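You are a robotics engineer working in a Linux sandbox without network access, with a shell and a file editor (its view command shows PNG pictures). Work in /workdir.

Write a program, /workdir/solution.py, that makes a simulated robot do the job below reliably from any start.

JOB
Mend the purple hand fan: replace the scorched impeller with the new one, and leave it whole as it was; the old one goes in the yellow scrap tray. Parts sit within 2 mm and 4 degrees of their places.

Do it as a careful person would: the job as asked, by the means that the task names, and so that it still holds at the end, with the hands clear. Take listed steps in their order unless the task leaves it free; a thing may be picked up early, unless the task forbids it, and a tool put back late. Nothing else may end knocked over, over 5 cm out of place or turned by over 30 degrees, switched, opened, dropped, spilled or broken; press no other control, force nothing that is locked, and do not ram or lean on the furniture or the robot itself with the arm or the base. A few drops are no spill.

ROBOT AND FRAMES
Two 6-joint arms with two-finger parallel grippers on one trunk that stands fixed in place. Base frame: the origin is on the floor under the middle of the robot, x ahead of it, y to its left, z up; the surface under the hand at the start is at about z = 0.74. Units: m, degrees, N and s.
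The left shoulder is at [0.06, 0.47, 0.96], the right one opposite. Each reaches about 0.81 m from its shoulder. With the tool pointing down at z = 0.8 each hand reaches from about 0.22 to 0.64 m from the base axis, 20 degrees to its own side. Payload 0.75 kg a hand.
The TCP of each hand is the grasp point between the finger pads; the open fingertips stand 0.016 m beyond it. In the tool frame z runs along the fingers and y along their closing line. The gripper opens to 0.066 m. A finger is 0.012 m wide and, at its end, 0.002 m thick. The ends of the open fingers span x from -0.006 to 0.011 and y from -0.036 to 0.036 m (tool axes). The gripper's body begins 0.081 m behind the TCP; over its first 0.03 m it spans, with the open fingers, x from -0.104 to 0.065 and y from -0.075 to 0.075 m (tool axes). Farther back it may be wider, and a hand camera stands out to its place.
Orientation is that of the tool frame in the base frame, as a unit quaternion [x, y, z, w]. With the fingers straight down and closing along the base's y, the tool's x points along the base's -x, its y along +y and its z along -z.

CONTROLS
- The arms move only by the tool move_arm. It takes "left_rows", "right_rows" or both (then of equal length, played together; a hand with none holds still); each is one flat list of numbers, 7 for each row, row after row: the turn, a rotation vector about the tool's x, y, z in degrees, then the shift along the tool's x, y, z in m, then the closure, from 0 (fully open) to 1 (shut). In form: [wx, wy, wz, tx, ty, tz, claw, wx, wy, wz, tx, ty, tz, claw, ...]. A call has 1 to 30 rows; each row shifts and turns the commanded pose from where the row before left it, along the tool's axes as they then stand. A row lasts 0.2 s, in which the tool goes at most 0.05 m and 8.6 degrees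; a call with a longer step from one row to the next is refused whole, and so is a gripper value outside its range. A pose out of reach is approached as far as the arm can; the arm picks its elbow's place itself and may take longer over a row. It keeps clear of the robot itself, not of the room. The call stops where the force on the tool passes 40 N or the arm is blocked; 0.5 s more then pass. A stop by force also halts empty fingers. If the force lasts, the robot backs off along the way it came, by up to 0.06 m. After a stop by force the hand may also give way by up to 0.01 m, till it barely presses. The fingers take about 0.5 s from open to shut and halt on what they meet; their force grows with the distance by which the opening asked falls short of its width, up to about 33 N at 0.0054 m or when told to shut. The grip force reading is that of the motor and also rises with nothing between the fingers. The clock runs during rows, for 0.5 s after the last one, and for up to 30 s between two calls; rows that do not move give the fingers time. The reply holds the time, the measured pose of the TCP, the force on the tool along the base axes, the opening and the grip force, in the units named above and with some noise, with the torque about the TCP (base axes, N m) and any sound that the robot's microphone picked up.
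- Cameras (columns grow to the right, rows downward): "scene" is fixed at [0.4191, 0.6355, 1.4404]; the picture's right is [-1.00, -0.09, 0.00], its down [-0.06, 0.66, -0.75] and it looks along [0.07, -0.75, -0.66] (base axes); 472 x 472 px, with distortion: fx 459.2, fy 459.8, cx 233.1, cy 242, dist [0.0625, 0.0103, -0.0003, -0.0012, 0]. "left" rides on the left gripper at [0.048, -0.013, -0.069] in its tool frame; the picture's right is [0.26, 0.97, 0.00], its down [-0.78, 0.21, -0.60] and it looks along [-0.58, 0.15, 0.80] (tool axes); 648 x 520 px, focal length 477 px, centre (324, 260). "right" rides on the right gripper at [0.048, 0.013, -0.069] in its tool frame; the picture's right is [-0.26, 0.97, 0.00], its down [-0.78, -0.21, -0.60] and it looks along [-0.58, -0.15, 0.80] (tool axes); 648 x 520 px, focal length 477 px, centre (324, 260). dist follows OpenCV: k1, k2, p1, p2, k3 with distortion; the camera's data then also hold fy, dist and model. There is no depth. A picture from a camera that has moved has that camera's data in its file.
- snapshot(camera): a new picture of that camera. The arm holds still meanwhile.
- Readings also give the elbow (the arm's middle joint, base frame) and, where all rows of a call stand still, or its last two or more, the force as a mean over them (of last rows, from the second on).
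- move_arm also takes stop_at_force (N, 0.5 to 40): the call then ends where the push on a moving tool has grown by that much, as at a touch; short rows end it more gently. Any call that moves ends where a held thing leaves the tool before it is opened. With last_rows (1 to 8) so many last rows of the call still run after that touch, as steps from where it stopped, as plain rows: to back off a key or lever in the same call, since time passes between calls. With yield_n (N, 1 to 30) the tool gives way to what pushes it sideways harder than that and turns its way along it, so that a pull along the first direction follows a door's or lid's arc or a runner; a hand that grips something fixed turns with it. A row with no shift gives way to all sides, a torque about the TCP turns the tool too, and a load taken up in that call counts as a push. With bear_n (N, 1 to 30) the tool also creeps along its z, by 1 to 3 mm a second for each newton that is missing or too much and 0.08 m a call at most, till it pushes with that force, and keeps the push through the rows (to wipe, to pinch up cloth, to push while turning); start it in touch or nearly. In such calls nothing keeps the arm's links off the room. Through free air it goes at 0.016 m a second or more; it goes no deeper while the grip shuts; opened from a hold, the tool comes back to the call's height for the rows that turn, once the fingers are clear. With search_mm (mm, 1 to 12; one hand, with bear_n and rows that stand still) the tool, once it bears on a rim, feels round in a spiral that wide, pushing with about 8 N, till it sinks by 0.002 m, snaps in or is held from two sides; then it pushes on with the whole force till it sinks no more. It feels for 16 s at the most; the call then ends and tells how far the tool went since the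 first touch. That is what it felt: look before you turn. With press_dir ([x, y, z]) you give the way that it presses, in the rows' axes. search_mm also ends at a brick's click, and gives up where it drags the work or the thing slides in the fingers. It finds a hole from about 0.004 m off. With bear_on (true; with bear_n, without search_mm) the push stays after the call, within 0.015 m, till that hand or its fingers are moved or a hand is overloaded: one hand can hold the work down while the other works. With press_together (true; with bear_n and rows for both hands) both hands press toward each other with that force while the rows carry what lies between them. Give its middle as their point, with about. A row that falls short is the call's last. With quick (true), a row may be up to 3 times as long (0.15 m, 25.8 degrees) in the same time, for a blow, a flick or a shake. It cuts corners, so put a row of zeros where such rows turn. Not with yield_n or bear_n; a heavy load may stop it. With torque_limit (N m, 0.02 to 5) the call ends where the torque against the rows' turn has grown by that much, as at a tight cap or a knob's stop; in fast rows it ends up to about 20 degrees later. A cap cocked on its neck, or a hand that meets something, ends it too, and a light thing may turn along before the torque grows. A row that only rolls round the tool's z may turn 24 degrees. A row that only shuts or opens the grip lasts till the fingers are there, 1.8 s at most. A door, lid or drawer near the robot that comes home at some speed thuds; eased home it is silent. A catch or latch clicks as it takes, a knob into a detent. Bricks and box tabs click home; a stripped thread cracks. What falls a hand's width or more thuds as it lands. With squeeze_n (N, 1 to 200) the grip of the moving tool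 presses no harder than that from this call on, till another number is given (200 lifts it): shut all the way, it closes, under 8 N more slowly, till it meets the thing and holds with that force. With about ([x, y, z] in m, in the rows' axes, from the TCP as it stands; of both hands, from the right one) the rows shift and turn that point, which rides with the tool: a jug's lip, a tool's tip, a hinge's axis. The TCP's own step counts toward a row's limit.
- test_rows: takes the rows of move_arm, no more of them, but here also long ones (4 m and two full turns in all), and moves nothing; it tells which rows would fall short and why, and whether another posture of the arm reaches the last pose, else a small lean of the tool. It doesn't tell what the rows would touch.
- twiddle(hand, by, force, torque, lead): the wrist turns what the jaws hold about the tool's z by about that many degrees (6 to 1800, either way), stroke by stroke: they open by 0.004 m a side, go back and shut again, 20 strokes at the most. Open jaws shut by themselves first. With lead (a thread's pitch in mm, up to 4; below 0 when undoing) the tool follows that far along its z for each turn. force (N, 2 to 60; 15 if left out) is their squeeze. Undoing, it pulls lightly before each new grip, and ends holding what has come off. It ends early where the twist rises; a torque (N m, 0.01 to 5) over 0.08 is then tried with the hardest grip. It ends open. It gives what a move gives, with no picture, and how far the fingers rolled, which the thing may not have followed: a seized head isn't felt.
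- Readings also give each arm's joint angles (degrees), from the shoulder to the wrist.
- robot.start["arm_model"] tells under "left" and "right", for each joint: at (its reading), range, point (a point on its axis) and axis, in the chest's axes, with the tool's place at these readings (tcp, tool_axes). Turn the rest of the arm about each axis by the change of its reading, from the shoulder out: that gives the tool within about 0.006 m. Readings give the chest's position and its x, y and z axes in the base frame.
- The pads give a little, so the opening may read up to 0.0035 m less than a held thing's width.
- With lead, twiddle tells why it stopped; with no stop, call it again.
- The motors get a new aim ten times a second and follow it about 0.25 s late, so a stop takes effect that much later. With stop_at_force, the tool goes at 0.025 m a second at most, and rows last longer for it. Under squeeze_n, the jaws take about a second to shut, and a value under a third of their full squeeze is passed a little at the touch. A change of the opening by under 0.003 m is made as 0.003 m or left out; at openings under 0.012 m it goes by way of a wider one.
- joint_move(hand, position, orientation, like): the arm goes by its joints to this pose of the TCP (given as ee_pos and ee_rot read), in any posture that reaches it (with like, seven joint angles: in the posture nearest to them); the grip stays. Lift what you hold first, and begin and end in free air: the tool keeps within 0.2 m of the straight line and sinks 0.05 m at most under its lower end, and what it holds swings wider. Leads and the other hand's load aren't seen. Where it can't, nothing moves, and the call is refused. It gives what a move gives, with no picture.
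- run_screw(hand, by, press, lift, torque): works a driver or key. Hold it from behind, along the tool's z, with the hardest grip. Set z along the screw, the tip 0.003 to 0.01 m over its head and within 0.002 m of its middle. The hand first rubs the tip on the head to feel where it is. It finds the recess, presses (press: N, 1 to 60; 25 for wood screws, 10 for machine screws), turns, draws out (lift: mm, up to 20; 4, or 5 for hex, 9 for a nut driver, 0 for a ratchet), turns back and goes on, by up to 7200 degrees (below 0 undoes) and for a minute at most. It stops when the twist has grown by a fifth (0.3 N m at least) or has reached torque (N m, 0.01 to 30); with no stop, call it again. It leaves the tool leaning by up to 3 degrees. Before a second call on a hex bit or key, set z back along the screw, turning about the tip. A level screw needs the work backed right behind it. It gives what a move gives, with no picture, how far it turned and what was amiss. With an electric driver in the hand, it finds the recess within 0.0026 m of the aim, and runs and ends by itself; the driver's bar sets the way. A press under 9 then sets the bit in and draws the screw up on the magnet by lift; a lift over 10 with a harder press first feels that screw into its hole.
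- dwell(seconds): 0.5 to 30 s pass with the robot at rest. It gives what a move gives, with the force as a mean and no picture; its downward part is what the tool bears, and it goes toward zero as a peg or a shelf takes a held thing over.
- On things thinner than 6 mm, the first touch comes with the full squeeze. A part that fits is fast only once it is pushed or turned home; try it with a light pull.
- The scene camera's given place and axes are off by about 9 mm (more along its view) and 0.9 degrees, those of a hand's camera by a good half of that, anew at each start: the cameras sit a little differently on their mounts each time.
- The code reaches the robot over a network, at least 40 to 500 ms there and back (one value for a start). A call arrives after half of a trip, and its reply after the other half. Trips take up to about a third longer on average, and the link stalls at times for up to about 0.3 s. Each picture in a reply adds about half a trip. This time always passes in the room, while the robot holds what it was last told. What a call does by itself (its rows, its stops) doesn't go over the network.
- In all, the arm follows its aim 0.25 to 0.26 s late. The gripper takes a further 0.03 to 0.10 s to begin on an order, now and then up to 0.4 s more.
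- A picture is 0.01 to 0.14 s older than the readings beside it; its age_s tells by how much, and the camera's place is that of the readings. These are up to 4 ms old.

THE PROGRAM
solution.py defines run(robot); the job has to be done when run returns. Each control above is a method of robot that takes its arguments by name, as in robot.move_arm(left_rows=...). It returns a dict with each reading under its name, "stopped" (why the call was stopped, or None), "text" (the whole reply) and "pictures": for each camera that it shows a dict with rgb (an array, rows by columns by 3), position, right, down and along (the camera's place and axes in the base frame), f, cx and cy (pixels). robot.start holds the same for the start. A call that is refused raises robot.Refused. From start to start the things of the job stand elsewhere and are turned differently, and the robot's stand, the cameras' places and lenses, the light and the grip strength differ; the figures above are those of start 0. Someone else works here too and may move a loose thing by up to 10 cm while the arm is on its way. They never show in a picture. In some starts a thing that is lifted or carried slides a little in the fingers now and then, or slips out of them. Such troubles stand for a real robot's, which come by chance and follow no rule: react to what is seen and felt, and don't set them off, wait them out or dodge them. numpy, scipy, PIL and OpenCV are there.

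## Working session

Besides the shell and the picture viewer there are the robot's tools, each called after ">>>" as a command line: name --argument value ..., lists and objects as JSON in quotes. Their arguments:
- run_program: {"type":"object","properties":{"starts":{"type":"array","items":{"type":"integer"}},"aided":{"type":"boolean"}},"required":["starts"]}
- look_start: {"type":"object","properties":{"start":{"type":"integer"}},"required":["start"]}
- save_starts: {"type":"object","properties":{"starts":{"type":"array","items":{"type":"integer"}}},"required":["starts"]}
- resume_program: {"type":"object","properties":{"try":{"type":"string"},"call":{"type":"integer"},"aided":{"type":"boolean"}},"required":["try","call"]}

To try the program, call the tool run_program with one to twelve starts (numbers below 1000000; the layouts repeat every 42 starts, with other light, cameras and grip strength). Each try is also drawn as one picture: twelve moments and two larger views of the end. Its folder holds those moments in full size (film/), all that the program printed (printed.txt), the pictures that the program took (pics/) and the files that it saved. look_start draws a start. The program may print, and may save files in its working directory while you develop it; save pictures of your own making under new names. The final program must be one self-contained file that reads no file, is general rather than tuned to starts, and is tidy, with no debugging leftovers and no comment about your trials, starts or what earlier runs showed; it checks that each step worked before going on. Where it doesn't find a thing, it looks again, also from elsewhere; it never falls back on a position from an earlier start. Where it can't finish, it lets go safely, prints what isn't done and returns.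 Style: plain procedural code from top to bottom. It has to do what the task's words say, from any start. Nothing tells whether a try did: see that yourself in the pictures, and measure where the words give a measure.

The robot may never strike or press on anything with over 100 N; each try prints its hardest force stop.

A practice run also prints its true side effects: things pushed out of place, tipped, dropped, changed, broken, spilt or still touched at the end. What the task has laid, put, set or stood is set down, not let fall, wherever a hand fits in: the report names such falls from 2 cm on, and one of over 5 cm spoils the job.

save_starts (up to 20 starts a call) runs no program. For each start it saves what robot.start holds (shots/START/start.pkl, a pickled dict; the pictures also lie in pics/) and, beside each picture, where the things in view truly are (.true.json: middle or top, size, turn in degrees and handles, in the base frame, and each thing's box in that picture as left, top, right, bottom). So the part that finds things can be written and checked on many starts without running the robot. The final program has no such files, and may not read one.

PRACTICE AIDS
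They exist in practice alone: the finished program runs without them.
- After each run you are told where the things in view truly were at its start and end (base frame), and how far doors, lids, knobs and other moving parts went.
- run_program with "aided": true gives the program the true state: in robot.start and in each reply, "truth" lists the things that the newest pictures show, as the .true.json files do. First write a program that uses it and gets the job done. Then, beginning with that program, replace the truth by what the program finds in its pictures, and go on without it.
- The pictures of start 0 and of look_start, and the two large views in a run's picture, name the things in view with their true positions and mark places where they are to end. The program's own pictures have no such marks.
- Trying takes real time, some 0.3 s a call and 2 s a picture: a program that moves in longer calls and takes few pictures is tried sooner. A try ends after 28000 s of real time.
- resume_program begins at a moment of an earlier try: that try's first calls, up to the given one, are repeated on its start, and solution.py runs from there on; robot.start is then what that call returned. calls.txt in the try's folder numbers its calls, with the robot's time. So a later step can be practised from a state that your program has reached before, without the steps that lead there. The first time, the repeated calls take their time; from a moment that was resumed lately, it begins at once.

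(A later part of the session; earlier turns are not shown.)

```bash
cd /workdir && cat src/c_vision.py src/d_shapes.py src/e_look.py
```

```text
# ---------------------------------------------------------------- fitting outlines to pictures

LIGHT, PURPLE, TEAL, BLUE, YELLOW = range(5)
MIXES = np.array([[0.33, 0.34, 0.33], [0.7, -1.4, 0.7], [-1.0, 0.5, 0.5], [-1.2, 0.0, 1.2], [0.6, 0.4, -1.0]], 'f4')


def make_view(picture, opening=0.066):
    """A picture split into the colour layers in which outlines are sought."""
    rgb = picture['rgb'].astype('f4')
    layers = cv2.GaussianBlur(rgb, (0, 0), 0.8) @ MIXES.T / max(np.percentile(rgb.mean(2), 75), 40.0)
    return {'rgb': rgb, 'layers': np.ascontiguousarray(layers.transpose(2, 0, 1), 'f4'), 'f': picture['f'],
            'centre': np.array([picture['cx'], picture['cy']]) - 0.5, 'opening': opening,
            'free': np.ones(rgb.shape[:2], 'u1')}


def project(view, points):
    """Pixels of points given in the camera's axes."""
    return points[..., :2] / np.maximum(points[..., 2:], 0.005) * view['f'] + view['centre']


def sample(image, pixels):
    pixels = pixels.astype('f4')
    return cv2.remap(image, pixels[..., 0], pixels[..., 1], cv2.INTER_LINEAR, borderMode=cv2.BORDER_REPLICATE)


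def in_sight(view, pixels):
    height, width = view['free'].shape
    column, row = np.round(pixels[..., 0]).astype(int), np.round(pixels[..., 1]).astype(int)
    inside = (column > 3) & (column < width - 4) & (row > 3) & (row < height - 4)
    return inside & (view['free'][row.clip(0, height - 1), column.clip(0, width - 1)] > 0)


def edges(points, tangents, layer, keep=None):
    """Edge samples (mm in, m out): place, direction and the layer that is higher on the edge's left."""
    points = np.asarray(points, float)
    tangents = np.broadcast_to(tangents, points.shape)
    table = np.c_[points * MM, tangents / np.linalg.norm(tangents, axis=1, keepdims=True), np.full(len(points), layer)]
    return table if keep is None else table[keep]


def line(start, end, layer, count):
    start, end = np.array(start, float), np.array(end, float)
    return edges(start + np.outer((np.arange(count) + 0.5) / count, end - start), end - start, layer)


def ring(radius, z, layer, count, sense=1, eye=None, side=0, margin=0.2):
    """A level circle, higher inside (sense 1) or outside; side 1 keeps the part facing the eye, -1 the rest."""
    angle = (np.arange(count) + 0.5) * 2 * np.pi / count
    out = np.c_[np.cos(angle), np.sin(angle), 0 * angle]
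    points = out * radius + UP * z
    keep = None
    if side:
        sight = (eye - points)[:, :2]
        keep = side * (sight * out[:, :2]).sum(1) > margin * np.linalg.norm(sight, axis=1)
    return edges(points, sense * np.cross(UP, out), layer, keep)


def flanks(radius, low, high, layer, count, eye):
    """The two outline edges of an upright cylinder."""
    spread = np.arccos(min(radius / max(length(eye[:2]), 1e-6), 1.0))
    if spread < 0.3:
        return np.zeros((0, 7))
    found = []
    for sense in (1, -1):
        angle = np.arctan2(eye[1], eye[0]) + sense * spread
        ends = [[radius * np.cos(angle), radius * np.sin(angle), z] for z in (low, high)][::sense]
        found.append(line(*ends, layer, count))
    return np.vstack(found)


def hidden_by(points, eye, solids):
    """Which points lie behind one of the solids: (pose, radius or half sizes, low, high), sizes in mm."""
    hidden = np.zeros(len(points), bool)
    for pose, size, low, high in solids:
        to_solid = inverse(pose)
        start = carry(to_solid, points) / MM
        way = carry(to_solid, eye) / MM - start
        way[np.abs(way) < 1e-9] = 1e-9
        spans = [np.sort((np.array([low, high]) - start[:, 2:]) / way[:, 2:])]
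        if np.isscalar(size):
            a, b = (way[:, :2] ** 2).sum(1), (way[:, :2] * start[:, :2]).sum(1)
            root = np.sqrt(np.maximum(b * b - a * ((start[:, :2] ** 2).sum(1) - size ** 2), 0))
            spans.append(np.c_[(-b - root) / a, (-b + root) / a])
        else:
            spans += [np.sort((np.array([-size[k], size[k]]) - start[:, k:k + 1]) / way[:, k:k + 1]) for k in (0, 1)]
        spans = np.array(spans)
        hidden |= np.maximum(spans[..., 0].max(0), 0) < np.minimum(spans[..., 1].min(0), 1)
    return hidden


def outline(view, shape, pose, solids=()):
    """The edge samples of a shape (at a pose in the camera's axes) that can be seen, their pixels and normals."""
    table = shape(inverse(pose)[:3, 3] / MM)
    points = carry(pose, table[:, :3])
    pixels = project(view, points)
    along = project(view, carry(pose, table[:, :3] + 1e-4 * table[:, 3:6])) - pixels
    normals = np.c_[along[:, 1], -along[:, 0]] / (np.linalg.norm(along, axis=1, keepdims=True) + 1e-12)
    keep = in_sight(view, pixels) & ~hidden_by(points, np.zeros(3), solids) & (points[:, 2] > 0.02)
    return table[keep], pixels[keep], normals[keep]


def nearest_steps(view, layer, pixels, normals, reach):
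    """For each sample the clearest nearby step of its layer along the normal: its offset and its clearness."""
    offsets = np.arange(-reach - 1, reach + 1.1, 0.5)
    spots = pixels[:, None] + normals[:, None] * offsets[None, :, None]
    across = np.c_[-normals[:, 1], normals[:, 0]][:, None]
    profile = np.zeros(spots.shape[:2], 'f4')
    for k in np.unique(layer):
        profile[layer == k] = sum(sample(view['layers'][k], (spots + s * across)[layer == k]) for s in (-1.2, 0, 1.2)) / 3
    slope, offsets = profile[:, 2:] - profile[:, :-2], offsets[1:-1]
    peak = (slope[:, 1:-1] >= slope[:, :-2]) & (slope[:, 1:-1] > slope[:, 2:])
    worth = peak * np.sqrt(np.maximum(slope[:, 1:-1], 0)) * (1 - 0.5 * (offsets[1:-1] / (reach + 1)) ** 2)
    best, rows = worth.argmax(1) + 1, np.arange(len(slope))
    before, top, after = slope[rows, best - 1], slope[rows, best], slope[rows, best + 1]
    fine = np.clip(0.25 * (before - after) / np.minimum(before - 2 * top + after, -1e-6), -0.5, 0.5)
    return offsets[best] + fine, np.clip((top - 0.012) / 0.03, 0, 1) * (worth.max(1) > 0)


def fit(scene, spread, start=None, reaches=(8, 6, 4, 3, 2, 2)):
    """Fits parameters so that outlines lie on the edges in the pictures.

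    scene(x) lists (view, shape, pose in the camera's axes, solids that hide it); spread is the doubt about each
    parameter beforehand. Gives the parameters, each outline's share and count of matched samples, and the doubt left.
    """
    spread = np.asarray(spread, float)
    x = np.zeros(len(spread)) if start is None else np.array(start, float)
    for reach in reaches:
        seen = []
        for view, shape, pose, solids in scene(x):
            table, pixels, normals = outline(view, shape, pose, solids)
            offset, clear = np.zeros(0), np.zeros(0)
            if len(table):
                offset, clear = nearest_steps(view, table[:, 6].astype(int), pixels, normals, reach)
            seen.append((table[:, :3], pixels + normals * offset[:, None], normals, clear))

        def misses(y):
            return np.concatenate([((project(item[0], carry(item[2], points)) - target) * normals).sum(1)
                                   for item, (points, target, normals, _) in zip(scene(y), seen)])

        clear = np.concatenate([item[3] for item in seen])
        miss = misses(x)
        slopes = np.array([(misses(x + 1e-3 * step) - miss) / 1e-3 for step in np.diag(spread)]).T
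        step, width = np.zeros(len(x)), 0.25 * reach
        for _ in range(6):
            weight = clear / (1 + ((miss + slopes @ step) / (2 * width)) ** 2) ** 2 / (1.0 + width ** 2)
            normal = slopes.T @ (slopes * weight[:, None]) + np.eye(len(x))
            step = -np.linalg.solve(normal, slopes.T @ (weight * miss) + x / spread)
        x = x + step * spread
    matched = np.split((np.abs(misses(x)) < 1.0) & (clear > 0.2), np.cumsum([len(item[3]) for item in seen])[:-1])
    return {'x': x, 'share': [m.mean() if len(m) else 0.0 for m in matched], 'count': [int(m.sum()) for m in matched],
            'doubt': np.sqrt(np.diag(np.linalg.inv(normal))) * spread}


def best_shift(view, shapes, reach, blur=2.5):
    """Slides outlines (shape, pose, solids) over the picture: the best score and its shift in pixels."""
    key = ('slopes', blur)
    if key not in view:
        soft = [cv2.GaussianBlur(layer, (0, 0), blur) * blur for layer in view['layers']]
        view[key] = [np.dstack([cv2.Sobel(s, cv2.CV_32F, 1, 0), cv2.Sobel(s, cv2.CV_32F, 0, 1)]) / 8 for s in soft]
    whole = dict(view, free=np.ones_like(view['free']))
    parts = [outline(whole, *item) for item in shapes]
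    table, pixels, normals = (np.concatenate([part[k] for part in parts]) for k in range(3))
    if len(table) < 10:
        return -1.0, np.zeros(2)
    thin = slice(None, None, len(table) // 220 + 1)
    layer, pixels, normals = table[thin, 6].astype(int), pixels[thin], normals[thin]
    steps = np.arange(-reach, reach + 0.1, blur)
    shifts = np.stack(np.meshgrid(steps, steps), -1).reshape(-1, 2)
    score = np.zeros(len(shifts))
    for k in np.unique(layer):
        spots = shifts[:, None] + pixels[layer == k]
        slope = sample(view[key][k], spots)
        along = (slope * normals[layer == k]).sum(2) / (np.linalg.norm(slope, axis=2) + 0.03)
        score += (along * np.abs(along) * in_sight(view, spots)).sum(1)
    return score.max() / len(layer), shifts[score.argmax()]


# ---------------------------------------------------------------- shapes (mm; the origin is the middle of the foot)

def finger_corners(side, opening):
    """A finger's outline in the tool's axes: outer root, outer and inner near tip, far tip, far root."""
    corners = np.array([[14.15, 14.88, -14.09], [7.96, 2.24, 15.91], [7.96, -0.06, 15.91], [-1.8, -0.06, 15.95],
                        [-12.53, 2.9, -14.09]])
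    corners[:, 1] = side * (corners[:, 1] + opening / MM / 2)
    return corners


def finger_shape(opening):
    found = []
    for side in (-1, 1):
        a, b, c, d, e = finger_corners(side, opening)
        for start, end, count in ((a + 0.1 * (b - a), b + 0.04 * (a - b), 16), (c + 0.2 * (d - c), d + 0.2 * (c - d), 6),
                                  (d + 0.04 * (e - d), d + 1.3 * (e - d), 20)):
            found.append(line(*[start, end][::-side], LIGHT, count))
    return lambda eye: np.vstack(found)


def cup_shape(eye, place):
    side = -1 if place == 'hand' else 0
    found = [ring(27.07, 27.44, LIGHT, 36, -1, eye, side, -0.2), ring(7.13, 27, LIGHT, 16, 1, eye, -1),
             ring(30.51, 26.56, BLUE, 40, 1, eye, -1), ring(30.9, 16.28, PURPLE, 48, -1, eye, 1, 0.5),
             flanks(31, 1, 16, PURPLE, 5, eye)]
    for k in range(12):
        spin = turn(UP * k * 30 * DEG)
        for sense in (1, -1):
            if sense * (eye @ spin[:, 1]) < 2 and (place != 'hand' or eye @ spin[:, 0] < 20):
                points = np.array([[r, 0.71 * sense, 27] for r in (10, 12, 18, 25)]) @ spin.T
                found.append(edges(points, -sense * spin[:, 0], LIGHT))
    if place != 'fan':
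        found.append(ring(30.87, 0.2, PURPLE, 48, 1, eye, 1, 0.5))
    return np.vstack(found)


def duct_shape(eye, place):
    flange = np.vstack([ring(25.67, 0, TEAL, 60, 1, eye, 1, 0.35), ring(25.88, 2.76, TEAL, 60, 1, eye, -1, -0.2)])
    plain = np.abs(wrapped(np.arctan2(flange[:, 1], flange[:, 0]) - 30 * DEG, 120 * DEG)) > 16 * DEG
    found = [ring(22.27, 24.97, TEAL, 48, 1, eye, -1, 0.1), ring(17.17, 25.18, TEAL, 40, -1, eye, 1, 0.1),
             ring(17.66, 25.77, TEAL, 40, -1, eye, -1, 0.3), flanks(23.08, 12, 23, TEAL, 5, eye),
             flange[plain & ~hidden_by(flange[:, :3], eye * MM, [(np.eye(4), 24.3, 3, 26)])]]
    for k in range(3):
        spin = turn(UP * (k * 120 + 30) * DEG)
        if eye @ spin[:, 0] > 37:
            found.append(line(spin @ [27, -4, 0.57], spin @ [27, 4, 0.57], TEAL, 6))
            for sense in (1, -1):
                if sense * (eye @ spin[:, 1]) < 4:
                    found.append(line(*[spin @ [27, sense * 4, 0], spin @ [27, sense * 4, 1.5]][::sense], TEAL, 2))
    return np.vstack(found)


def blade_rims():
    """The rims of both faces of the seven blades, each from the hub's foot round the outer edge to its crown."""
    rise = np.r_[np.zeros(4), np.linspace(0, 1, 9), np.ones(4)]
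    out = np.r_[np.linspace(0, 1, 5)[:-1], np.ones(9), np.linspace(1, 0, 5)[1:]]
    radius = (13 - 5.5 * rise) * (1 - out) + (18.79 - 2.51 * rise) * out
    angle = (24.3 - 54.7 * (1 - rise) - 4.5 * (1 - out)) * DEG
    angles = [angle + k * 2 * np.pi / 7 + face * 0.47 / radius for k in range(7) for face in (-1, 1)]
    return np.array([np.c_[radius * np.cos(a), radius * np.sin(a), 12.83 * rise] for a in angles])


BLADES = blade_rims()
HUB = np.vstack([ring(r, z, 0, 24)[:, :3] / MM for r, z in ((13, 0), (12.7, 4), (10.5, 9), (7.5, 12.5), (3, 14))])


def impeller_shape(eye, layer, sense):
    """The blade edges that lie on the silhouette, found by drawing it."""
    ahead = UP * 7 - eye
    across = np.cross(ahead, [0.01, 0.02, 1.0])
    axes = np.array([across, np.cross(ahead, across), ahead])
    axes /= np.linalg.norm(axes, axis=1, keepdims=True)

    def drawn(points):
        return project({'f': 8 * length(ahead), 'centre': 200}, (points - eye) @ axes.T)

    canvas = np.zeros((400, 400), 'u1')
    cv2.fillConvexPoly(canvas, cv2.convexHull((drawn(HUB) * 16).astype('i4')), 1, 8, 4)
    rims = (drawn(BLADES) * 16).astype('i4')
    for polygon in [*rims, *np.concatenate([rims[::2], rims[1::2, ::-1]], 1)]:
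        cv2.fillPoly(canvas, [polygon], 1, 8, 4)
    points, tangents = ((BLADES[:, 2:] + BLADES[:, 1:-1]) / 2).reshape(-1, 3), np.diff(BLADES[:, 1:], axis=1).reshape(-1, 3)
    along = drawn(points + 0.01 * tangents) - drawn(points)
    normals = np.c_[along[:, 1], -along[:, 0]] / (np.linalg.norm(along, axis=1, keepdims=True) + 1e-12)
    filled = {k: canvas[tuple(np.round(drawn(points) + k * normals).astype(int).clip(0, 399).T[::-1])] > 0
              for k in (-5, -2, 2, 5)}
    left = filled[2] & filled[5] & ~filled[-2] & ~filled[-5]
    right = filled[-2] & filled[-5] & ~filled[2] & ~filled[5]
    return edges(points, tangents * np.where(left, sense, -sense)[:, None], layer, left | right)


def new_impeller_shape(eye, place):
    return impeller_shape(eye, TEAL, 1)


def old_impeller_shape(eye, place):
    return impeller_shape(eye, YELLOW, 1) if place == 'fan' else impeller_shape(eye, LIGHT, -1)


def block_outline(corners, eye, height, layer, sense):
    """The outline of a flat block (corners anticlockwise): the foot of the sides facing the eye, the top of the others."""
    found = []
    for a, b in zip(np.array(corners, float), np.roll(corners, -1, 0)):
        z = 0 if (eye[:2] - a) @ [b[1] - a[1], a[0] - b[0]] > 0 else height(a, b)
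        found.append(line(*[[*a, z], [*b, z]][::sense], layer, int(length(b - a) / 6) + 2))
    return np.vstack(found)


def fixture_shape(eye):
    half = [(11.9, -174), (11.9, -152), (40, -152), (40, 40), (11.9, 40), (11.9, 62.07)]
    corners = half + [(-x, y) for x, y in half[::-1]]
    return np.vstack([block_outline(corners, eye, lambda a, b: 3.2 if abs(a[0]) + abs(b[0]) < 30 else 5.27, LIGHT, -1),
                      ring(31.56, 14.13, PURPLE, 40, 1, eye, 1, 0.6)])


def body_shape(eye, top):
    """The fan's body with the named part as its uppermost. The origin lies on the table under the head's axis."""
    found = [flanks(31, 18, 38, PURPLE, 6, eye)]
    if top != 'cup':
        found += [ring(30.42, 41.27, PURPLE, 56, 1, eye, -1, 0), ring(28.55, 41.86, PURPLE, 56, -1, eye, 1, 0.1)]
    if top not in ('cup', 'duct'):
        found += [ring(25.22, 38.48, LIGHT, 48, 1, eye, -1, -0.2), ring(19.32, 43.05, LIGHT, 36, -1, eye, 1)]
    for side in (1, -1):
        if not 12 < side * eye[0] <= 40:
            x, z = (18.02 * side, 23.41) if side * eye[0] > 40 else (18.1 * side, 47)
            found.append(line(*[[x, -138, z], [x, -48, z]][::side], PURPLE, 16))
    if eye[1] > -130:
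        found.append(line([-13, -144, 47], [13, -144, 47], PURPLE, 5))
    return np.vstack(found)


def tray_shape(eye, place):
    return block_outline([(-55, -40), (55, -40), (55, 40), (-55, 40)], eye, lambda a, b: 25, YELLOW, 1)

# ---------------------------------------------------------------- looking

POSE_STEP = np.array([MM] * 3 + [DEG] * 3)


def mask_fingers(view, camera):
    for side in (-1, 1):
        a, b, c, d, e = finger_corners(side, view['opening'])
        corners = np.array([a + 0.6 * (a - b), b, c, d, e + 1.2 * (e - d), [-20, side * 75, -55], [25, side * 60, -40]])
        pixels = project(view, carry(inverse(camera), corners * MM)).clip(-3000, 3000)
        cv2.fillConvexPoly(view['free'], cv2.convexHull(pixels.astype('i4')), 0)
    view['free'] = cv2.erode(view['free'], np.ones((9, 9), 'u1'))


def snapshot(arm):
    return arm['robot'].snapshot(camera=arm['hand'])['pictures'][arm['hand']]


def view_of(arm, picture, read):
    view = make_view(picture, arm['opening'])
    view.update(arm=arm, read=read)
    mask_fingers(view, arm['camera'])
    return view


def look(arm):
    return view_of(arm, snapshot(arm), arm['read'])


def camera_of(view):
    return nudged(view['read'], view['arm']['bias']) @ view['arm']['camera']


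def on_level(view, pixels, height):
    """Where the rays of pixels meet a level plane so far above the table."""
    camera = camera_of(view)
    rays = np.c_[(np.reshape(pixels, (-1, 2)) - view['centre']) / view['f'], np.ones(np.size(pixels) // 2)] @ camera[:3, :3].T
    return camera[:3, 3] + rays * (TABLE + height - camera[2, 3]) / np.minimum(rays[:, 2:], -0.05)


def pixels_of(view, points):
    return project(view, carry(inverse(camera_of(view)), points))


def calibrate_camera(arm, pictures):
    """Finds where the camera sits on the hand from the outline of the open fingers."""
    view = make_view(dict(pictures[0], rgb=np.max([picture['rgb'] for picture in pictures], axis=0)))
    shape, mount = finger_shape(OPEN), arm['camera']
    trials = []
    for depth in np.arange(-14, 14.1, 2) * MM:
        camera = mount @ frame([0, 0, depth])
        score, shift = best_shift(view, [(shape, inverse(camera), ())], 80)
        trials.append((score, camera @ frame([*(-shift * (0.095 - depth) / view['f']), 0])))
    fits = []
    for _, camera in sorted(trials, key=lambda trial: -trial[0])[:3]:
        fits.append(fit(lambda x: [(view, shape, inverse(nudged(mount, x)), ())], POSE_STEP * [12, 12, 12, 1, 1, 1],
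                        difference(camera, mount), (12, 8, 6, 4, 3, 2, 2)))
    best = max(fits, key=lambda result: result['count'][0])
    if best['count'][0] < 55:
        return False
    arm['camera'] = nudged(mount, best['x'])
    return True


def swung(view, shift):
    """The turn of the camera that moves the picture by so many pixels."""
    return turn(np.array([shift[1], -shift[0], 0]) / view['f'])


GRID = np.dstack([*np.meshgrid(np.arange(0.15, 0.75, 0.005), np.arange(-0.5, 0.5, 0.005), indexing='ij'),
                  np.full((120, 200), TABLE)])


def table_colour(views):
    """The commonest colour in the middle of the work area."""
    colours = []
    for view in views:
        pixels = pixels_of(view, GRID[25:75, 50:150])
        colours.append(sample(view['rgb'], pixels)[in_sight(view, pixels)])
    return np.median(np.vstack(colours), axis=0)


def coloured(view, colour):
    """The pixels of a named colour, judged against the colour of the table."""
    red, green, blue = np.moveaxis((cv2.GaussianBlur(view['rgb'], (0, 0), 1.5) + 2) / view['arm']['table'], 2, 0)
    masks = {'purple': (blue > 1.7 * green) & (red > 1.3 * green) & (blue > 0.3),
             'teal': (green > 1.7 * red) & (blue > 2.1 * red) & (blue > 0.3),
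             'yellow': (blue < 0.55 * green) & (red < 1.45 * green) & (green > 0.45),
             'brown': (red > 1.13 * green) & (blue < green) & (green < 0.62) & (green > 0.12),
             'table': (np.abs(red / green - 1) < 0.1) & (np.abs(blue / green - 1) < 0.13) & (green > 0.55) & (green < 1.35)}
    return (masks[colour] & (view['free'] > 0)).astype('u1')


def patches(view, colour, height):
    """Patches of a colour that lie on the table: their points on a level plane and their area as seen (mm2)."""
    mask = cv2.morphologyEx(coloured(view, colour), cv2.MORPH_CLOSE, np.ones((7, 7), 'u1'))
    table, eye = coloured(view, 'table') > 0, camera_of(view)[:3, 3]
    count, labels, stats, _ = cv2.connectedComponentsWithStats(mask)
    found = []
    for k in range(1, count):
        if stats[k, cv2.CC_STAT_AREA] < 150:
            continue
        points = on_level(view, np.argwhere(labels == k)[::3, ::-1], height)
        scale = view['f'] * MM / length(points.mean(0) - eye)
        gap = cv2.distanceTransform((labels != k).astype('u1'), cv2.DIST_L2, 3) / scale
        around = (gap > 4) & (gap < 40) & (view['free'] > 0)
        if around.any() and table[around].mean() > 0.2:
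            found.append((points, stats[k, cv2.CC_STAT_AREA] / scale ** 2))
    return found


def bare_table(views):
    """For each cell of the grid, how far (mm) the table is seen to be bare all round it."""
    bare = np.zeros(GRID.shape[:2], 'u1')
    for view in views:
        pixels = pixels_of(view, GRID)
        mask = cv2.morphologyEx(coloured(view, 'table'), cv2.MORPH_CLOSE, np.ones((15, 15), 'u1'))
        bare |= (sample(mask, pixels) > 0) & in_sight(view, pixels)
    return cv2.distanceTransform(np.pad(bare, 1), cv2.DIST_L2, 5)[1:-1, 1:-1] * 5
```

```bash
cd /workdir && cat src/f_find.py src/g_move.py
```

```text
# ---------------------------------------------------------------- finding the things (sizes in mm)

IMPELLER = {'radius': 19, 'height': 14, 'seat': 44, 'folds': 7, 'entry': 12, 'grip': 3, 'width': 36, 'opening': 50, 'squeeze': 20,
            'area': (350, 1600)}
THINGS = {
    'cup': {'shape': cup_shape, 'colour': 'purple', 'radius': 31, 'height': 27.5, 'seat': 42, 'folds': 12, 'entry': 6, 'grip': 8,
            'width': 60.5, 'opening': 66, 'squeeze': 20, 'area': (100, 3500)},
    'duct': {'shape': duct_shape, 'colour': 'teal', 'radius': 27, 'height': 26, 'seat': 39, 'folds': 3, 'entry': 8, 'grip': 10,
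             'width': 47, 'opening': 62, 'squeeze': 14, 'area': (800, 3500)},
    'old impeller': dict(IMPELLER, shape=old_impeller_shape, colour='brown'),
    'new impeller': dict(IMPELLER, shape=new_impeller_shape, colour='teal'),
    'tray': {'shape': tray_shape, 'colour': 'yellow', 'radius': (55, 40), 'height': 25, 'folds': 2, 'area': (3000, 16000)},
}


def shape_of(name, place):
    return lambda eye: THINGS[name]['shape'](eye, place)


def solids_of(name, pose):
    """What a thing at this pose hides."""
    if name == 'duct':
        return [(pose, 23.6, 0, 25.5), (pose, 25.8, 0, 3)]
    return [(pose, THINGS[name]['radius'], 0, THINGS[name]['height'])]


def seat_of(job, name):
    return job['fixture'] @ job['body'] @ frame(UP * THINGS[name]['seat'] * MM)


def fan_outlines(view, fixture, body, top, offset):
    """Outlines of the uppermost part, the body and the fixture, from poses in the camera's axes."""
    held = view['arm']['held']
    solids = solids_of(held['name'], inverse(view['arm']['camera']) @ held['pose']) if held else []
    found = []
    if top:
        part = body @ nudged(frame(UP * THINGS[top]['seat'] * MM), offset)
        found = [(shape_of(top, 'fan'), part, solids)]
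        solids = solids + [(pose, 0.98 * size, low, high) for pose, size, low, high in solids_of(top, part)]
    handle = (body @ frame([0, -0.092, 0]), (18, 53), 23, 46)
    return [(fixture_shape, fixture, solids + [handle, (body, 30, 5, 41)]),
            (lambda eye: body_shape(eye, top), body, solids + [(body, 27.5, 5, 33)])] + found


def fit_fan(job, view, top, doubt, reach, play=0.3):
    """Fits the camera's pose (doubt in mm and degrees), the body's place in the fixture and the offset of the top part."""
    camera = camera_of(view)

    def outlines(x):
        fixture = inverse(nudged(camera, x[:6])) @ job['fixture']
        return fan_outlines(view, fixture, fixture @ upright([x[6], x[7], 0], x[8]) @ job['body'], top, x[9:])

    start = np.zeros(15)
    if reach:
        start[3:6] = camera[:3, :3] @ turn_vector(swung(view, best_shift(view, outlines(start), reach)[1]))
    spread = np.r_[POSE_STEP * np.repeat(doubt, 3), MM, MM, 0.5 * DEG, POSE_STEP * play * [1, 1, 1, 2, 2, 4]]
    result = fit(lambda x: [(view, *item) for item in outlines(x)], spread, start, (10, 8, 6, 4, 3, 2, 2))
    x = result['x']
    tool = nudged(camera, x[:6]) @ inverse(view['arm']['camera'])
    return dict(result, bias=difference(tool, view['read']), body=upright([x[6], x[7], 0], x[8]) @ job['body'], offset=x[9:])


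def spot_fan(job, views):
    """Looks for the whole fan among the purple patches and notes where its fixture roughly is."""
    best, found = 0, None
    for view in views:
        to_camera = inverse(camera_of(view))
        for points, area in patches(view, 'purple', 0.035):
            if not 2500 < area < 16000:
                continue
            middle, trials = points.mean(0), []
            along = np.linalg.svd(points - middle, full_matrices=False)[2][0]
            for yaw in np.r_[-15:16:5, 165:196:5] * DEG:
                way = turn(UP * yaw) @ along
                head = middle + way * (np.percentile((points - middle) @ way, 99) - 0.031)
                guess = upright([*head[:2], TABLE], np.arctan2(-way[0], way[1]))
                outlines = fan_outlines(view, to_camera @ guess, to_camera @ guess, 'cup', np.zeros(6))
                trials.append((best_shift(view, outlines, 40)[0], guess))
            job['fixture'] = max(trials, key=lambda trial: trial[0])[1]
            result = fit_fan(job, view, 'cup', (15, 6), 40)
            if min(result['share']) > 0.4 and sum(result['count']) > best:
                seen = view['read'] @ inverse(nudged(view['read'], result['bias'])) @ job['fixture']
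                best, found = sum(result['count']), upright(on_level(view, pixels_of(view, seen[:3, 3]), 0)[0], yaw_of(seen))
    job['fixture'] = found
    return found is not None


def match_thing(view, name, guess, reach, solids=()):
    """Fits a thing that stands on the table near the guess (reach in m): its pose and how well it fits."""
    to_camera, shape = inverse(camera_of(view)), shape_of(name, 'table')
    solids = [(to_camera @ pose, *sizes) for pose, *sizes in solids]
    height, period = THINGS[name]['height'] * MM / 2, 2 * np.pi / THINGS[name]['folds']
    middle = carry(guess, UP * height)
    reach = min(reach * view['f'] / length(carry(to_camera, middle)), 110)
    trials = []
    for yaw in np.linspace(-period / 2, period / 2, max(4, int(period / (12 * DEG))), endpoint=False):
        pose = guess @ upright([0, 0, 0], yaw)
        score, shift = best_shift(view, [(shape, to_camera @ pose, solids)], reach, max(2.5, reach / 20))
        trials.append((score, frame(on_level(view, pixels_of(view, middle) + shift, middle[2] - TABLE)[0] - middle) @ pose))
    best = (0, 0.0, guess)
    for _, pose in sorted(trials, key=lambda trial: -trial[0])[:3]:
        result = fit(lambda x: [(view, shape, to_camera @ nudged(pose, x), solids)], POSE_STEP * [8, 8, 5, 1.5, 1.5, 10],
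                     None, (12, 8, 6, 4, 3, 2, 2))
        if result['count'][0] > best[0]:
            best = (result['count'][0], result['share'][0], nudged(pose, result['x']))
    count, share, pose = best
    turned = yaw_of(pose) - yaw_of(guess)
    return pose @ upright([0, 0, 0], wrapped(turned, period) - turned), share if count >= 25 else 0.0


def spot_thing(job, views, name):
    """Looks for a loose thing among the patches of its colour. Gives its pose, or None."""
    thing, last = THINGS[name], job['places'].get(name)
    taken = [pose for other, pose in job['places'].items() if other != name and other != 'tray']
    best, found = 0.55, None
    for view in views:
        for points, area in patches(view, thing['colour'], thing['height'] * MM / 2):
            place = np.r_[points.mean(0)[:2], TABLE]
            if thing['area'][0] < area < thing['area'][1] and length(place - job['fixture'][:3, 3]) > 0.04:
                pose, share = match_thing(view, name, upright(place, 0 if last is None else yaw_of(last)), 0.035)
                if share > best and all(length((pose - other)[:2, 3]) > 0.025 for other in taken):
                    best, found = share, pose
    return found


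def sight_fan(job, view, doubt=(3, 1.5), reach=25, play=0.3):
    """Corrects the arm's bias and the body's place by a view of the fan. Gives the fit."""
    top = job['fitted'][-1] if job['fitted'] else None
    result = fit_fan(job, view, top, doubt, reach, play)
    fixture, body = result['share'][:2]
    result['good'] = sum(result['count']) > 35 and max(fixture, body) > 0.6 and min(result['share'][1:]) > 0.35
    if result['good']:
        view['arm']['bias'], job['body'] = result['bias'], result['body']
    return result


def sight_held(view):
    """Measures how the held part sits between the fingers."""
    held, to_camera = view['arm']['held'], inverse(view['arm']['camera'])
    shape, pinch = shape_of(held['name'], 'hand'), frame([0.003, 0, 0.01])
    guesses = [pinch @ frame([dx, 0, dz], turn([0, tip * DEG, 0])) @ inverse(pinch) @ held['pose']
               for dx in (0, -0.004, 0.004) for dz in (0, 0.003, 0.006) for tip in (0, -8, 8, -16, 16)]
    guesses[1:] = sorted(guesses[1:], key=lambda pose: -best_shift(view, [(shape, to_camera @ pose, ())], 8, 4.0)[0])
    best = None
    for pose in guesses[:4]:
        result = fit(lambda x: [(view, shape, to_camera @ nudged(pose, x), ())], POSE_STEP * [3, 2, 3, 2, 4, 4], None,
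                     (14, 10, 6, 4, 3, 2, 2))
        if best is None or result['count'][0] > best['count'][0] + 3:
            best = dict(result, pose=nudged(pose, result['x']))
    if best['share'][0] > 0.55:
        held['pose'] = best['pose']
    return best['share'][0] > 0.55


# ---------------------------------------------------------------- moving among the things

def grip_pose(place, heading, lean, roll=0.0):
    """The tool's pose with the middle of the fingertips at the place."""
    return tool_pose(place, heading, lean, roll) @ frame([-0.0031, 0, -0.016])


def true_pose(arm):
    return nudged(arm['read'], arm['bias'])


def as_read(arm, pose):
    return nudged(pose, -arm['bias'])


def azimuth_of(arm, place):
    return np.arctan2(place[1] - arm['points'][0][1], place[0] - arm['points'][0][0])


def hand_points(opening):
    """Points on the outside of the fingers, the crossbar, the motor, the camera and the wrist, in the tool's axes."""
    slices = ((16, -2, 8, 2.5), (6, -6, 10, 7), (-4, -9, 12, 11), (-14, -13, 14, 15), (-34, -19, 19, 24), (-55, -25, 24, 33))
    points = [[x, side * (opening / MM / 2 + y), z] for z, back, front, thick in slices
              for x in (back, front) for y in (0, thick) for side in (-1, 1)]
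    points += [[x, y, z] for x in (-28, 0, 28) for y in range(-75, 76, 25) for z in (-81, -110)]
    points += [[x, y, z] for x in (-104, -80, -55) for y in (-25, 0, 25) for z in (-81, -110, -140)]
    points += [[x, y, z] for x, z in ((45, -62), (65, -75)) for y in (-25, 0, 25)]
    points += [[x, y, z] for x in (-35, 0, 35) for y in (-35, 0, 35) for z in (-140, -170, -200, -230)]
    return np.array(points) * MM


def obstacles(job, skip=None):
    """Upright prisms (pose, radius or half sizes, top; mm): the robot's stand, the fixture, the fan and the loose things."""
    fixture = job['fixture']
    found = [(frame([-0.32, 0, TABLE]), (500, 1000), 80), (fixture, 37, 14), (fixture, 31, 43), (fixture, 4, 55)]
    found += [(fixture @ frame([0, y * MM, 0]), size, top)
              for y, size, top in ((-89, (20, 56), 47), (-56, (40, 96), 6), (-56, (12, 118), 7), (-130, (28, 9), 36))]
    found += [(fixture, THINGS[name]['radius'], THINGS[name]['seat'] + THINGS[name]['height']) for name in job['fitted']]
    return found + [(pose, THINGS[name]['radius'], THINGS[name]['height'])
                    for name, pose in job['places'].items() if name != skip]


def gaps(points, prism):
    """How far (mm) the points lie beside a prism and above its top."""
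    pose, size, top = prism
    flat = carry(inverse(upright(pose[:3, 3], yaw_of(pose))), points)[:, :2] / MM
    if np.isscalar(size):
        beside = np.linalg.norm(flat, axis=1) - size
    else:
        beside = np.linalg.norm(np.maximum(np.abs(flat) - size, 0), axis=1)
    return beside, (points[:, 2] - TABLE) / MM - top


def distance_between(points, others):
    return np.sqrt(((points[:, None] - others[None]) ** 2).sum(2).min()) / MM


def strain(job, arm, pose, opening, prisms):
    """How awkward a pose of the tool is: 0 with room to spare, infinite where it collides or lies out of reach."""
    points = carry(pose, hand_points(opening))
    other = job['right' if arm['hand'] == 'left' else 'left']
    room = min([np.maximum(*gaps(points, prism)).min() for prism in prisms] +
               [distance_between(points, carry(true_pose(other), hand_points(other['opening']))) - 15])
    if room < 4:
        return np.inf
    ease = min(ease_of(arm, as_read(arm, raised(pose, height))) for height in (0, 0.07)) / DEG
    return np.inf if ease < 1.5 else max(15 - room, 0) + 2 * max(8 - ease, 0)


def cheapest(options, extra):
    """Of (cost, *option) the option whose cost plus extra(*option) is least, or None."""
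    least, best = np.inf, None
    for cost, *option in sorted(options, key=lambda item: item[0]):
        if cost >= least:
            break
        total = cost + extra(*option)
        if total < least:
            least, best = total, option
    return best


def check_move(arm, played):
    held = arm['held']
    if held and arm['opening'] < (THINGS[held['name']]['width'] - 8) * MM:
        raise Trouble('the %s slipped out of the fingers' % held['name'])
    if not played:
        raise Trouble('the %s arm was stopped: %s' % (arm['hand'], arm['reply']['stopped'] or 'out of reach'))


def glide(arm, goal, stride=0.04):
    """Moves straight to a true pose, by so much a row."""
    check_move(arm, follow(arm, between(arm['read'], as_read(arm, goal), stride)))


def miss_of(arm, goal):
    return difference(goal, true_pose(arm))


def arrived(arm, goal, tolerance):
    miss = miss_of(arm, goal)
    return length(miss[:2]) < tolerance and abs(miss[2]) < 3 * tolerance and length(miss[3:]) < 1.2 * DEG


def settle(arm, goal, tolerance=0.6 * MM):
    """Repeats small moves till the readings agree with the goal."""
    for _ in range(5):
        if not arrived(arm, goal, tolerance):
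            glide(arm, nudged(true_pose(arm), miss_of(arm, goal) * 0.8), 0.01)


def travel(job, arm, goal):
    """Takes the tool to a true pose, passing above whatever lies on the way."""
    start, points, prisms = true_pose(arm), hand_points(arm['opening']), obstacles(job)
    if arm['held']:
        foot = ring(THINGS[arm['held']['name']]['radius'], 0, 0, 16)[:, :3]
        points = np.vstack([points, carry(arm['held']['pose'], np.vstack([foot, foot / 2]))])
    level = 0.0
    for pose in between(start, goal, 0.008):
        outside = carry(pose, points)
        lowest = (outside[:, 2].min() - TABLE) / MM
        for prism in prisms:
            beside, above = gaps(outside, prism)
            lowest = min(lowest, above[beside < 12].min(initial=np.inf))
        level = max(level, pose[2, 3] + (12 - lowest) * MM)
    if level > start[2, 3] + 2 * MM:
        glide(arm, raised(start, level - start[2, 3]), 0.012)
    glide(arm, raised(goal, max(level - goal[2, 3], 0)), 0.025 if arm['held'] else 0.04)
    if level > goal[2, 3] + MM:
        glide(arm, goal, 0.012)


def lower(arm, goal, beyond=0.007):
    """Goes down in small steps till something bears the hand. Gives the height above the goal at which it did, or None."""
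    free = None
    for height in np.arange(0.006, -beyond, -0.002):
        glide(arm, raised(goal, height), 0.003 if free is None else 0.001)
        left, force = -miss_of(arm, goal)[2], arm['force'][2]
        free = min(force, 4.0) if free is None else free
        if force > free + 3.5 or (left > height + 0.003 and force > free + 1.5):
            return left
    return None


def press(arm, force, rows=10, **options):
    """Pushes straight down with this force."""
    down = true_pose(arm)[:3, :3].T @ -UP
    played = send(arm, [arm['aim']] * rows, bear_n=force, press_dir=[float(value) for value in down], **options)
    arm['aim'] = arm['read']
    return played


def go_home(job, arm):
    home = tool_pose([0.28, 0.36 * arm['side'], 1.0])
    if job['fixture'] is None:
        glide(arm, home)
    elif not arrived(arm, home, 0.02):
        travel(job, arm, home)
```

```bash
cd /workdir && cat src/h_survey.py src/i_handle.py x_dev.py x4.py
```

```text
# ---------------------------------------------------------------- surveying the table

HEADING, LEAN = -45 * DEG, 15 * DEG
LOOKOUTS = [[(0.25, 0.22, -8), (0.25, 0.04, -8)], [(0.3, 0.12, -20), (0.42, 0.2, -10), (0.25, 0.34, -8)]]


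def take_pictures(job, arm, lookouts):
    """Pictures of the table from above, each with the tool's pose as read."""
    pictures = []
    for x, y, lean in lookouts:
        pose = tool_pose([x, y * arm['side'], 1.0], -15 * DEG * arm['side'], lean * DEG)
        if job['fixture'] is None:
            glide(arm, pose)
        else:
            travel(job, arm, pose)
        pictures.append((snapshot(arm), arm['read']))
    return pictures


def first_views(job, arm):
    """Calibrates the hand's camera and gives its views of the table."""
    pictures = []
    for lookouts in LOOKOUTS:
        pictures += take_pictures(job, arm, lookouts)
        if calibrate_camera(arm, [picture for picture, _ in pictures]):
            views = [view_of(arm, *item) for item in pictures]
            arm['table'] = table_colour(views)
            go_home(job, arm)
            return views
    raise Trouble('the %s camera does not show its fingers' % arm['hand'])


def view_fan(job, arm, offsets, heading, lean):
    """Sights the fan from each of these offsets from its head. Gives the read and the true places of the tool."""
    pairs = []
    for offset in offsets:
        travel(job, arm, tool_pose(carry(job['fixture'], np.array(offset) * MM), heading + yaw_of(job['fixture']), lean))
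        if sight_fan(job, look(arm), (15, 6), 90)['good']:
            pairs.append((arm['read'][:3, 3], true_pose(arm)[:3, 3]))
    return np.array(pairs).reshape(-1, 2, 3)


def anchor_fixture(job):
    """Sets the fixture's place and yaw so that the left tool's true places agree best with its readings."""
    arm = job['left']
    pairs = view_fan(job, arm, [(-95, -35, 170), (-15, 55, 170), (-80, 50, 150)], HEADING, 5 * DEG)
    if len(pairs) < 2:
        raise Trouble('the fan is not seen clearly')
    read, true = pairs[:, 0, :2] @ [1, 1j], pairs[:, 1, :2] @ [1, 1j]
    spin = np.vdot(true - true.mean(), read - read.mean())
    shift = read.mean() - spin / abs(spin) * true.mean()
    change = upright([shift.real, shift.imag, 0], np.angle(spin))
    job['fixture'] = change @ job['fixture']
    arm['bias'] = difference(change @ true_pose(arm), arm['read'])


def survey(job):
    """Finds the fan, the tray, the new impeller and the bare parts of the table."""
    left, right = job['left'], job['right']
    go_home(job, left)
    views = first_views(job, right) + first_views(job, left)
    for arm in (left, right, None):
        if spot_fan(job, views):
            break
        if arm is None:
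            raise Trouble('the fan is not found')
        views += [view_of(arm, *item) for item in take_pictures(job, arm, LOOKOUTS[1])]
        go_home(job, arm)
    anchor_fixture(job)
    go_home(job, left)
    if not any(len(view_fan(job, right, [offset], 50 * DEG, LEAN)) for offset in ((-70, -135, 170), (-90, -160, 200))):
        raise Trouble('the right hand does not see the fan')
    job['bare'] = bare_table(views)
    for name in ('tray', 'new impeller'):
        pose = spot_thing(job, views, name)
        if pose is None:
            search(job, name)
        else:
            job['places'][name] = pose


def search(job, name):
    """Looks for a loose thing from above, with either hand."""
    last = job['places'].get(name)
    arms = [job['left'], job['right']][::-1 if last is not None and last[1, 3] < -0.05 else 1]
    for lookouts in LOOKOUTS:
        for arm, other in (arms, arms[::-1]):
            if not arm['held']:
                go_home(job, other)
                views = [view_of(arm, *item) for item in take_pictures(job, arm, lookouts)]
                pose = spot_thing(job, views, name)
                if pose is not None:
                    job['places'][name] = pose
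                    return
    raise Trouble('the %s is not found' % name)


# ---------------------------------------------------------------- handling the parts

def grip_on(name, pose, heading, lean):
    """The tool's pose for gripping a part that stands at this pose; the heading counts from the part's own axes."""
    return grip_pose(carry(pose, UP * THINGS[name]['grip'] * MM), yaw_of(pose) + heading, lean)


def sight_part(job, arm, name):
    """Looks at a part, on the fan or on the table, and gives its pose."""
    view = look(arm)
    if name in job['fitted']:
        result = sight_fan(job, view)
        if not result['good']:
            raise Trouble('the %s is not seen on the fan' % name)
        return seat_of(job, name) @ nudged(np.eye(4), result['offset'])
    last = job['places'][name]
    pose, share = match_thing(view, name, upright([*last[:2, 3], TABLE], yaw_of(last)), 0.02)
    if share < 0.55:
        raise Trouble('the %s is not where it was' % name)
    job['places'][name] = pose
    return pose


def grasp(job, arm, name, heading, lean):
    """Brings the open fingers over a part, centres them by sight, goes down and shuts them."""
    thing = THINGS[name]
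    hover = (thing['height'] - thing['grip'] + 12) * MM
    set_opening(arm, thing['opening'] * MM)
    pose = seat_of(job, name) if name in job['fitted'] else job['places'][name]
    travel(job, arm, raised(grip_on(name, pose, heading, lean), hover + 0.015))
    for _ in range(5):
        pose = sight_part(job, arm, name)
        grip = grip_on(name, pose, heading, lean)
        if arrived(arm, raised(grip, hover), 1.2 * MM):
            break
        glide(arm, raised(grip, hover), 0.008)
    glide(arm, grip, 0.004)
    if arm['force'][2] > 9:
        raise Trouble('the fingers are stopped on the way down to the %s' % name)
    settle(arm, grip, 0.8 * MM)
    set_opening(arm, 0, squeeze_n=thing['squeeze'])
    if abs(arm['opening'] / MM - thing['width']) > 4:
        raise Trouble('the fingers did not close on the %s' % name)
    arm['held'] = {'name': name, 'pose': inverse(true_pose(arm)) @ pose}


def let_go(arm, height):
    """Opens the fingers and draws them straight up."""
    name, arm['held'] = arm['held']['name'], None
    start = true_pose(arm)
    set_opening(arm, THINGS[name]['opening'] * MM)
    glide(arm, raised(start, height), 0.004)


def free_spot(job, arm, name, held, near, suits=lambda pose: 0.0):
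    """The pose on bare table, near a place, at which this hand can best set down a part that it holds so."""
    thing, prisms = THINGS[name], obstacles(job, name)
    cells = GRID[::2, ::2].reshape(-1, 3)
    bare = job['bare'][::2, ::2].ravel() - thing['radius']
    clear = np.min([gaps(cells, prism)[0] for prism in prisms], axis=0) - thing['radius']
    costs = np.linalg.norm((cells - near)[:, :2], axis=1) / 0.01 + np.maximum(25 - bare, 0) / 2 + np.maximum(35 - clear, 0) / 2
    heading = yaw_of(inverse(held) @ frame(axes=np.diag([-1.0, 1.0, -1.0])))
    options = [(cost + abs(aside) / 10, upright(cell, azimuth_of(arm, cell) + aside * DEG - heading))
               for cell, cost in zip(cells[(bare > 8) & (clear > 15)], costs[(bare > 8) & (clear > 15)]) if cost < 40
               for aside in (0, -25, 25)]
    best = cheapest(options, lambda pose: strain(job, arm, pose @ inverse(held), thing['opening'] * MM, prisms) + suits(pose))
    if best is None:
        raise Trouble('there is no free place for the %s' % name)
    return best[0]


def set_down(job, arm, pose):
    """Stands the held part on the table."""
    name = arm['held']['name']
    goal = pose @ inverse(arm['held']['pose'])
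    travel(job, arm, raised(goal, 0.015))
    height = lower(arm, goal)
    if height is None or height > 0.008:
        raise Trouble('the %s does not come to rest on the table' % name)
    job['places'][name] = upright(pose[:3, 3], yaw_of(pose))
    let_go(arm, (THINGS[name]['height'] - THINGS[name]['grip'] + 20) * MM)
    sight_part(job, arm, name)


def hold_fan(job):
    """Presses the handle down with the shut right hand, so that tight parts can be pulled off the head."""
    arm, prisms = job['right'], obstacles(job)
    place = carry(job['fixture'], np.array([0, -72, 47]) * MM)
    working = np.vstack([carry(raised(grip_on('cup', seat_of(job, 'cup'), HEADING, LEAN), height), hand_points(OPEN))
                         for height in (0, 0.025, 0.05, 0.075)])
    options = [(abs(lean - 40) / 2 + abs(heading - 80) / 5, grip_pose(place, heading * DEG, lean * DEG, roll * DEG))
               for heading in range(40, 121, 10) for lean in range(20, 51, 5) for roll in (90, -90)]
    best = cheapest(options, lambda pose: strain(job, arm, raised(pose, 0.012), 0, prisms) +
                    2 * max(45 - distance_between(carry(pose, hand_points(0)), working), 0))
    if best is None:
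        raise Trouble('the right hand cannot reach the handle')
    set_opening(arm, 0, squeeze_n=20)
    travel(job, arm, raised(best[0], 0.025))
    settle(arm, raised(best[0], 0.015), 2 * MM)
    if lower(arm, best[0], 0.012) is None:
        raise Trouble('the right hand does not feel the handle')
    press(arm, 18, bear_on=True)
    job['holding'] = True


def release_fan(job):
    arm = job['right']
    job['holding'] = False
    take_readings(arm, job['left']['reply'])
    arm['aim'] = arm['read']
    glide(arm, raised(true_pose(arm), 0.04), 0.008)
    set_opening(arm, OPEN)


def pull_off(job, name):
    """Takes the uppermost part off the head."""
    arm, thing = job['left'], THINGS[name]
    grasp(job, arm, name, HEADING, LEAN)
    start = true_pose(arm)
    for _ in range(12):
        risen = true_pose(arm)[2, 3] - start[2, 3]
        if risen > 0.006:
            break
        glide(arm, raised(start, risen + 0.003), 0.0015)
    job['fitted'].pop()
    glide(arm, raised(start, (72 - thing['seat']) * MM), 0.003)


def seat(job, name):
    """Puts the held part on the head."""
    arm, thing = job['left'], THINGS[name]

    def goal_now():
        turned = yaw_of(inverse(seat_of(job, name)) @ true_pose(arm) @ arm['held']['pose']) if goal is not None else yaw
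        period = 2 * np.pi / thing['folds']
        return seat_of(job, name) @ upright([0, 0, 0], turned - wrapped(turned, period)) @ inverse(arm['held']['pose'])

    goal = None
    yaw = HEADING - yaw_of(inverse(arm['held']['pose']) @ frame(axes=np.diag([-1.0, 1.0, -1.0])))
    goal = goal_now()
    top = max([55] + [THINGS[other]['seat'] + THINGS[other]['height'] for other in job['fitted']])
    travel(job, arm, raised(goal, (top + 10 - thing['seat']) * MM))
    for height in ((top + 5 - thing['seat']) * MM, thing['entry'] * MM):
        for _ in range(5):
            view = look(arm)
            sight_held(view)
            sight_fan(job, view, (2, 1), 15)
            goal = goal_now()
            if arrived(arm, raised(goal, height), 0.5 * MM):
                break
            glide(arm, raised(goal, height), 0.003)
            settle(arm, raised(goal, height), 0.4 * MM)
    return goal

import pickle,time,traceback
np.set_printoptions(precision=1,suppress=True,linewidth=200)
LOG=[];NOTES=open('notes.txt','w');DEPTH=[0];SHOTS=[0];TRUTH={}
def note(*a): print('  '*DEPTH[0]+' '.join(str(x) for x in a),file=NOTES,flush=True)
def short(p): return '%s y%.1f t%.1f'%((p[:3,3]-UP*TABLE)/MM,yaw_of(p)/DEG,tilt_of(p)/DEG)
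_send=send
def send(arm,aims,**o):
    ok=_send(arm,aims,**o);r=arm['reply']
    extra=[l for l in r['text'].split('\n') if not any(l.startswith(k) for k in('left_','right_','clock','chest'))]
    note('>',arm['hand'][0],'c%d'%CALLS[0],'t%.0f'%r['clock'],'tip',(carry(true_pose(arm),[.0031,0,.016])-UP*TABLE)/MM,'F',arm['force'],'w%.1f'%(arm['opening']/MM),{k:v for k,v in o.items() if k!='press_dir'} or '',r['stopped'] or '',extra or '')
    return ok
CALLS=[0]
class Counted:
    def __init__(s,r): s.r=r;s.start=r.start;s.Refused=r.Refused
    def __getattr__(s,n):
        def call(**k): CALLS[0]+=1;return getattr(s.r,n)(**k)
        return call
def snapshot(arm):
    r=arm['robot'].snapshot(camera=arm['hand']);p=r['pictures'][arm['hand']];SHOTS[0]+=1
    T={t['name']:t for t in r.get('truth') or [] if 'centre' in t}
    ch=[]
    for n,k in(('rear cup','cup'),('air duct','duct'),('scorched impeller','old'),('new impeller','new'),('rejected hand fan','fan'),('yellow scrap tray','tray')):
        if n in T:
            t=T[n];s='%s(%d %d %d y%d t%d)'%(k,round(t['centre'][0]*1000),round(t['centre'][1]*1000),round(t['foot_top_z'][0]*1000-740),t['yaw']+90,t['tilt'])
            if TRUTH.get(k)!=s: ch.append(s);TRUTH[k]=s
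    cv2.imwrite('s%03d.png'%SHOTS[0],p['rgb'][...,::-1])
    p['n']=SHOTS[0];LOG.append(dict(n=SHOTS[0],call=CALLS[0],pic={k:v for k,v in p.items() if k!='rgb'},hand=arm['hand'],arm={k:(dict(v) if k=='held' and v else v) for k,v in arm.items() if k not in('robot','reply')},job=pickle.loads(pickle.dumps({k:v for k,v in JOB.items() if k not in('left','right','bare')})),truth=T,fits=[]))
    note('# s%d'%SHOTS[0],'c%d'%CALLS[0],*ch);return p
JOB={}
_make_view=make_view
def make_view(p,*a):
    v=_make_view(p,*a);v['n']=p.get('n');return v
_fit=fit
def fit(scene,*a,**k):
    r=_fit(scene,*a,**k);out=[]
    for view,shape,pose,solids in scene(r['x']):
        t,u,n=outline(view,shape,pose,solids)
        if len(t): o,c=nearest_steps(view,t[:,6].astype(int),u,n,2);out.append(np.c_[u,(np.abs(o)<1)&(c>.2)])
    if out and view.get('n'): LOG[view['n']-1]['fits'].append((traceback.extract_stack()[-2].name,np.vstack(out).astype('f4')))
    return r
def wrap(name,say=None,enter=True):
    f=globals().get(name)
    if f is None: return
    def g(*a,**k):
        if enter: note('*',name,*[x if isinstance(x,str) else x['hand'] if isinstance(x,dict) and 'hand' in x else '%.3g'%x if isinstance(x,float) else '' for x in a]);DEPTH[0]+=1
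        try: r=f(*a,**k)
        except Trouble as e:
            if not hasattr(e,'said'): note('!! Trouble',e);e.said=1
            raise
        finally: DEPTH[0]-=enter
        if say: note('=',name,say(r,*a))
        return r
    globals()[name]=g
for n in('survey','search','grasp','set_down','hold_fan','release_fan','pull_off','seat','let_go','go_home','fetch','scrap','relay','put_on','take_off','recover','check_seated','put_in_tray','push_home','drop_in'): wrap(n)
wrap('sight_fan',lambda r,job,v,*a:'%s bias %s body %s off %s %s %s'%(r['good'],r['bias']/POSE_STEP,np.r_[r['body'][:2,3]/MM,yaw_of(r['body'])/DEG],r['offset']/POSE_STEP,np.round(np.array(r['share'])*100).astype(int),r['count']),False)
wrap('match_thing',lambda r,v,n,*a:'s%s %s %s %.2f'%(v['n'],n,short(r[0]),r[1]),False)
wrap('sight_held',lambda r,v:'%s in hand %s; world %s'%(r,v['arm']['held']['pose'][:3,3]/MM,short(true_pose(v['arm'])@v['arm']['held']['pose'])),False)
wrap('anchor_fixture',lambda r,job:short(job['fixture']))
wrap('lower',lambda r,*a:r and round(r/MM,1))
wrap('free_spot',lambda r,*a:short(r),False)
def dump(): pickle.dump(LOG,open('log.pkl','wb'))
def run(robot):
  robot=Counted(robot);job=JOB
  job.update(left=make_arm(robot,'left'),right=make_arm(robot,'right'),fixture=None,body=np.eye(4),fitted=['old impeller','duct','cup'],places={},holding=False)
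  L=job['left']
  try:
    survey(job);hold_fan(job)
    for name in('cup','duct','old impeller'):
        pull_off(job,name);v=look(L);sight_held(v);sight_fan(job,v)
        set_down(job,L,free_spot(job,L,name,L['held']['pose'],job['fixture'][:3,3]))
    release_fan(job);go_home(job,job['right'])
    c=job['fixture'][:3,3]
    for p,hd,ln in (([0,0,75],-45,15),([-50,10,70],-20,25),([0,-10,85],-10,-10)):
        travel(job,L,grip_pose(c+np.array(p)*MM,hd*DEG,ln*DEG));sight_fan(job,look(L))
    travel(job,L,grip_pose(c+UP*.075,HEADING,LEAN));sight_fan(job,look(L))
    for name in('new impeller','duct','cup'):
        pose=job['places'][name];per=2*np.pi/THINGS[name]['folds']
        k=np.round((azimuth_of(L,pose[:3,3])-yaw_of(pose)-HEADING)/per)*(name=='new impeller')
        grasp(job,L,name,HEADING+k*per,LEAN);del job['places'][name]
        glide(L,raised(true_pose(L),.02),.004);sight_held(look(L))
        pickle.dump({k:({q:w for q,w in v.items() if q not in('robot','reply')} if k in('left','right') else v) for k,v in job.items()},open('job_%s.pkl'%name[:3],'wb'))
        goal=seat(job,name)
        for h in np.arange(THINGS[name]['entry']-2,-3,-2):
            glide(L,raised(goal,h*MM),.001);note('h',h,'left',-miss_of(L,goal)[:3]/MM)
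            if L['force'][2]>8:break
        v=look(L);sight_held(v);sight_fan(job,v,(2,1),15)
        for f in(10,20,30):
            press(L,f);note('left',-miss_of(L,goal)[:3]/MM);v=look(L);sight_held(v);sight_fan(job,v,(2,1),15)
            if 'click' in L['reply']['text'] or name=='duct':break
        let_go(L,.035);job['fitted'].append(name);sight_fan(job,look(L),play=2)
    go_home(job,L)
  finally: dump()
```

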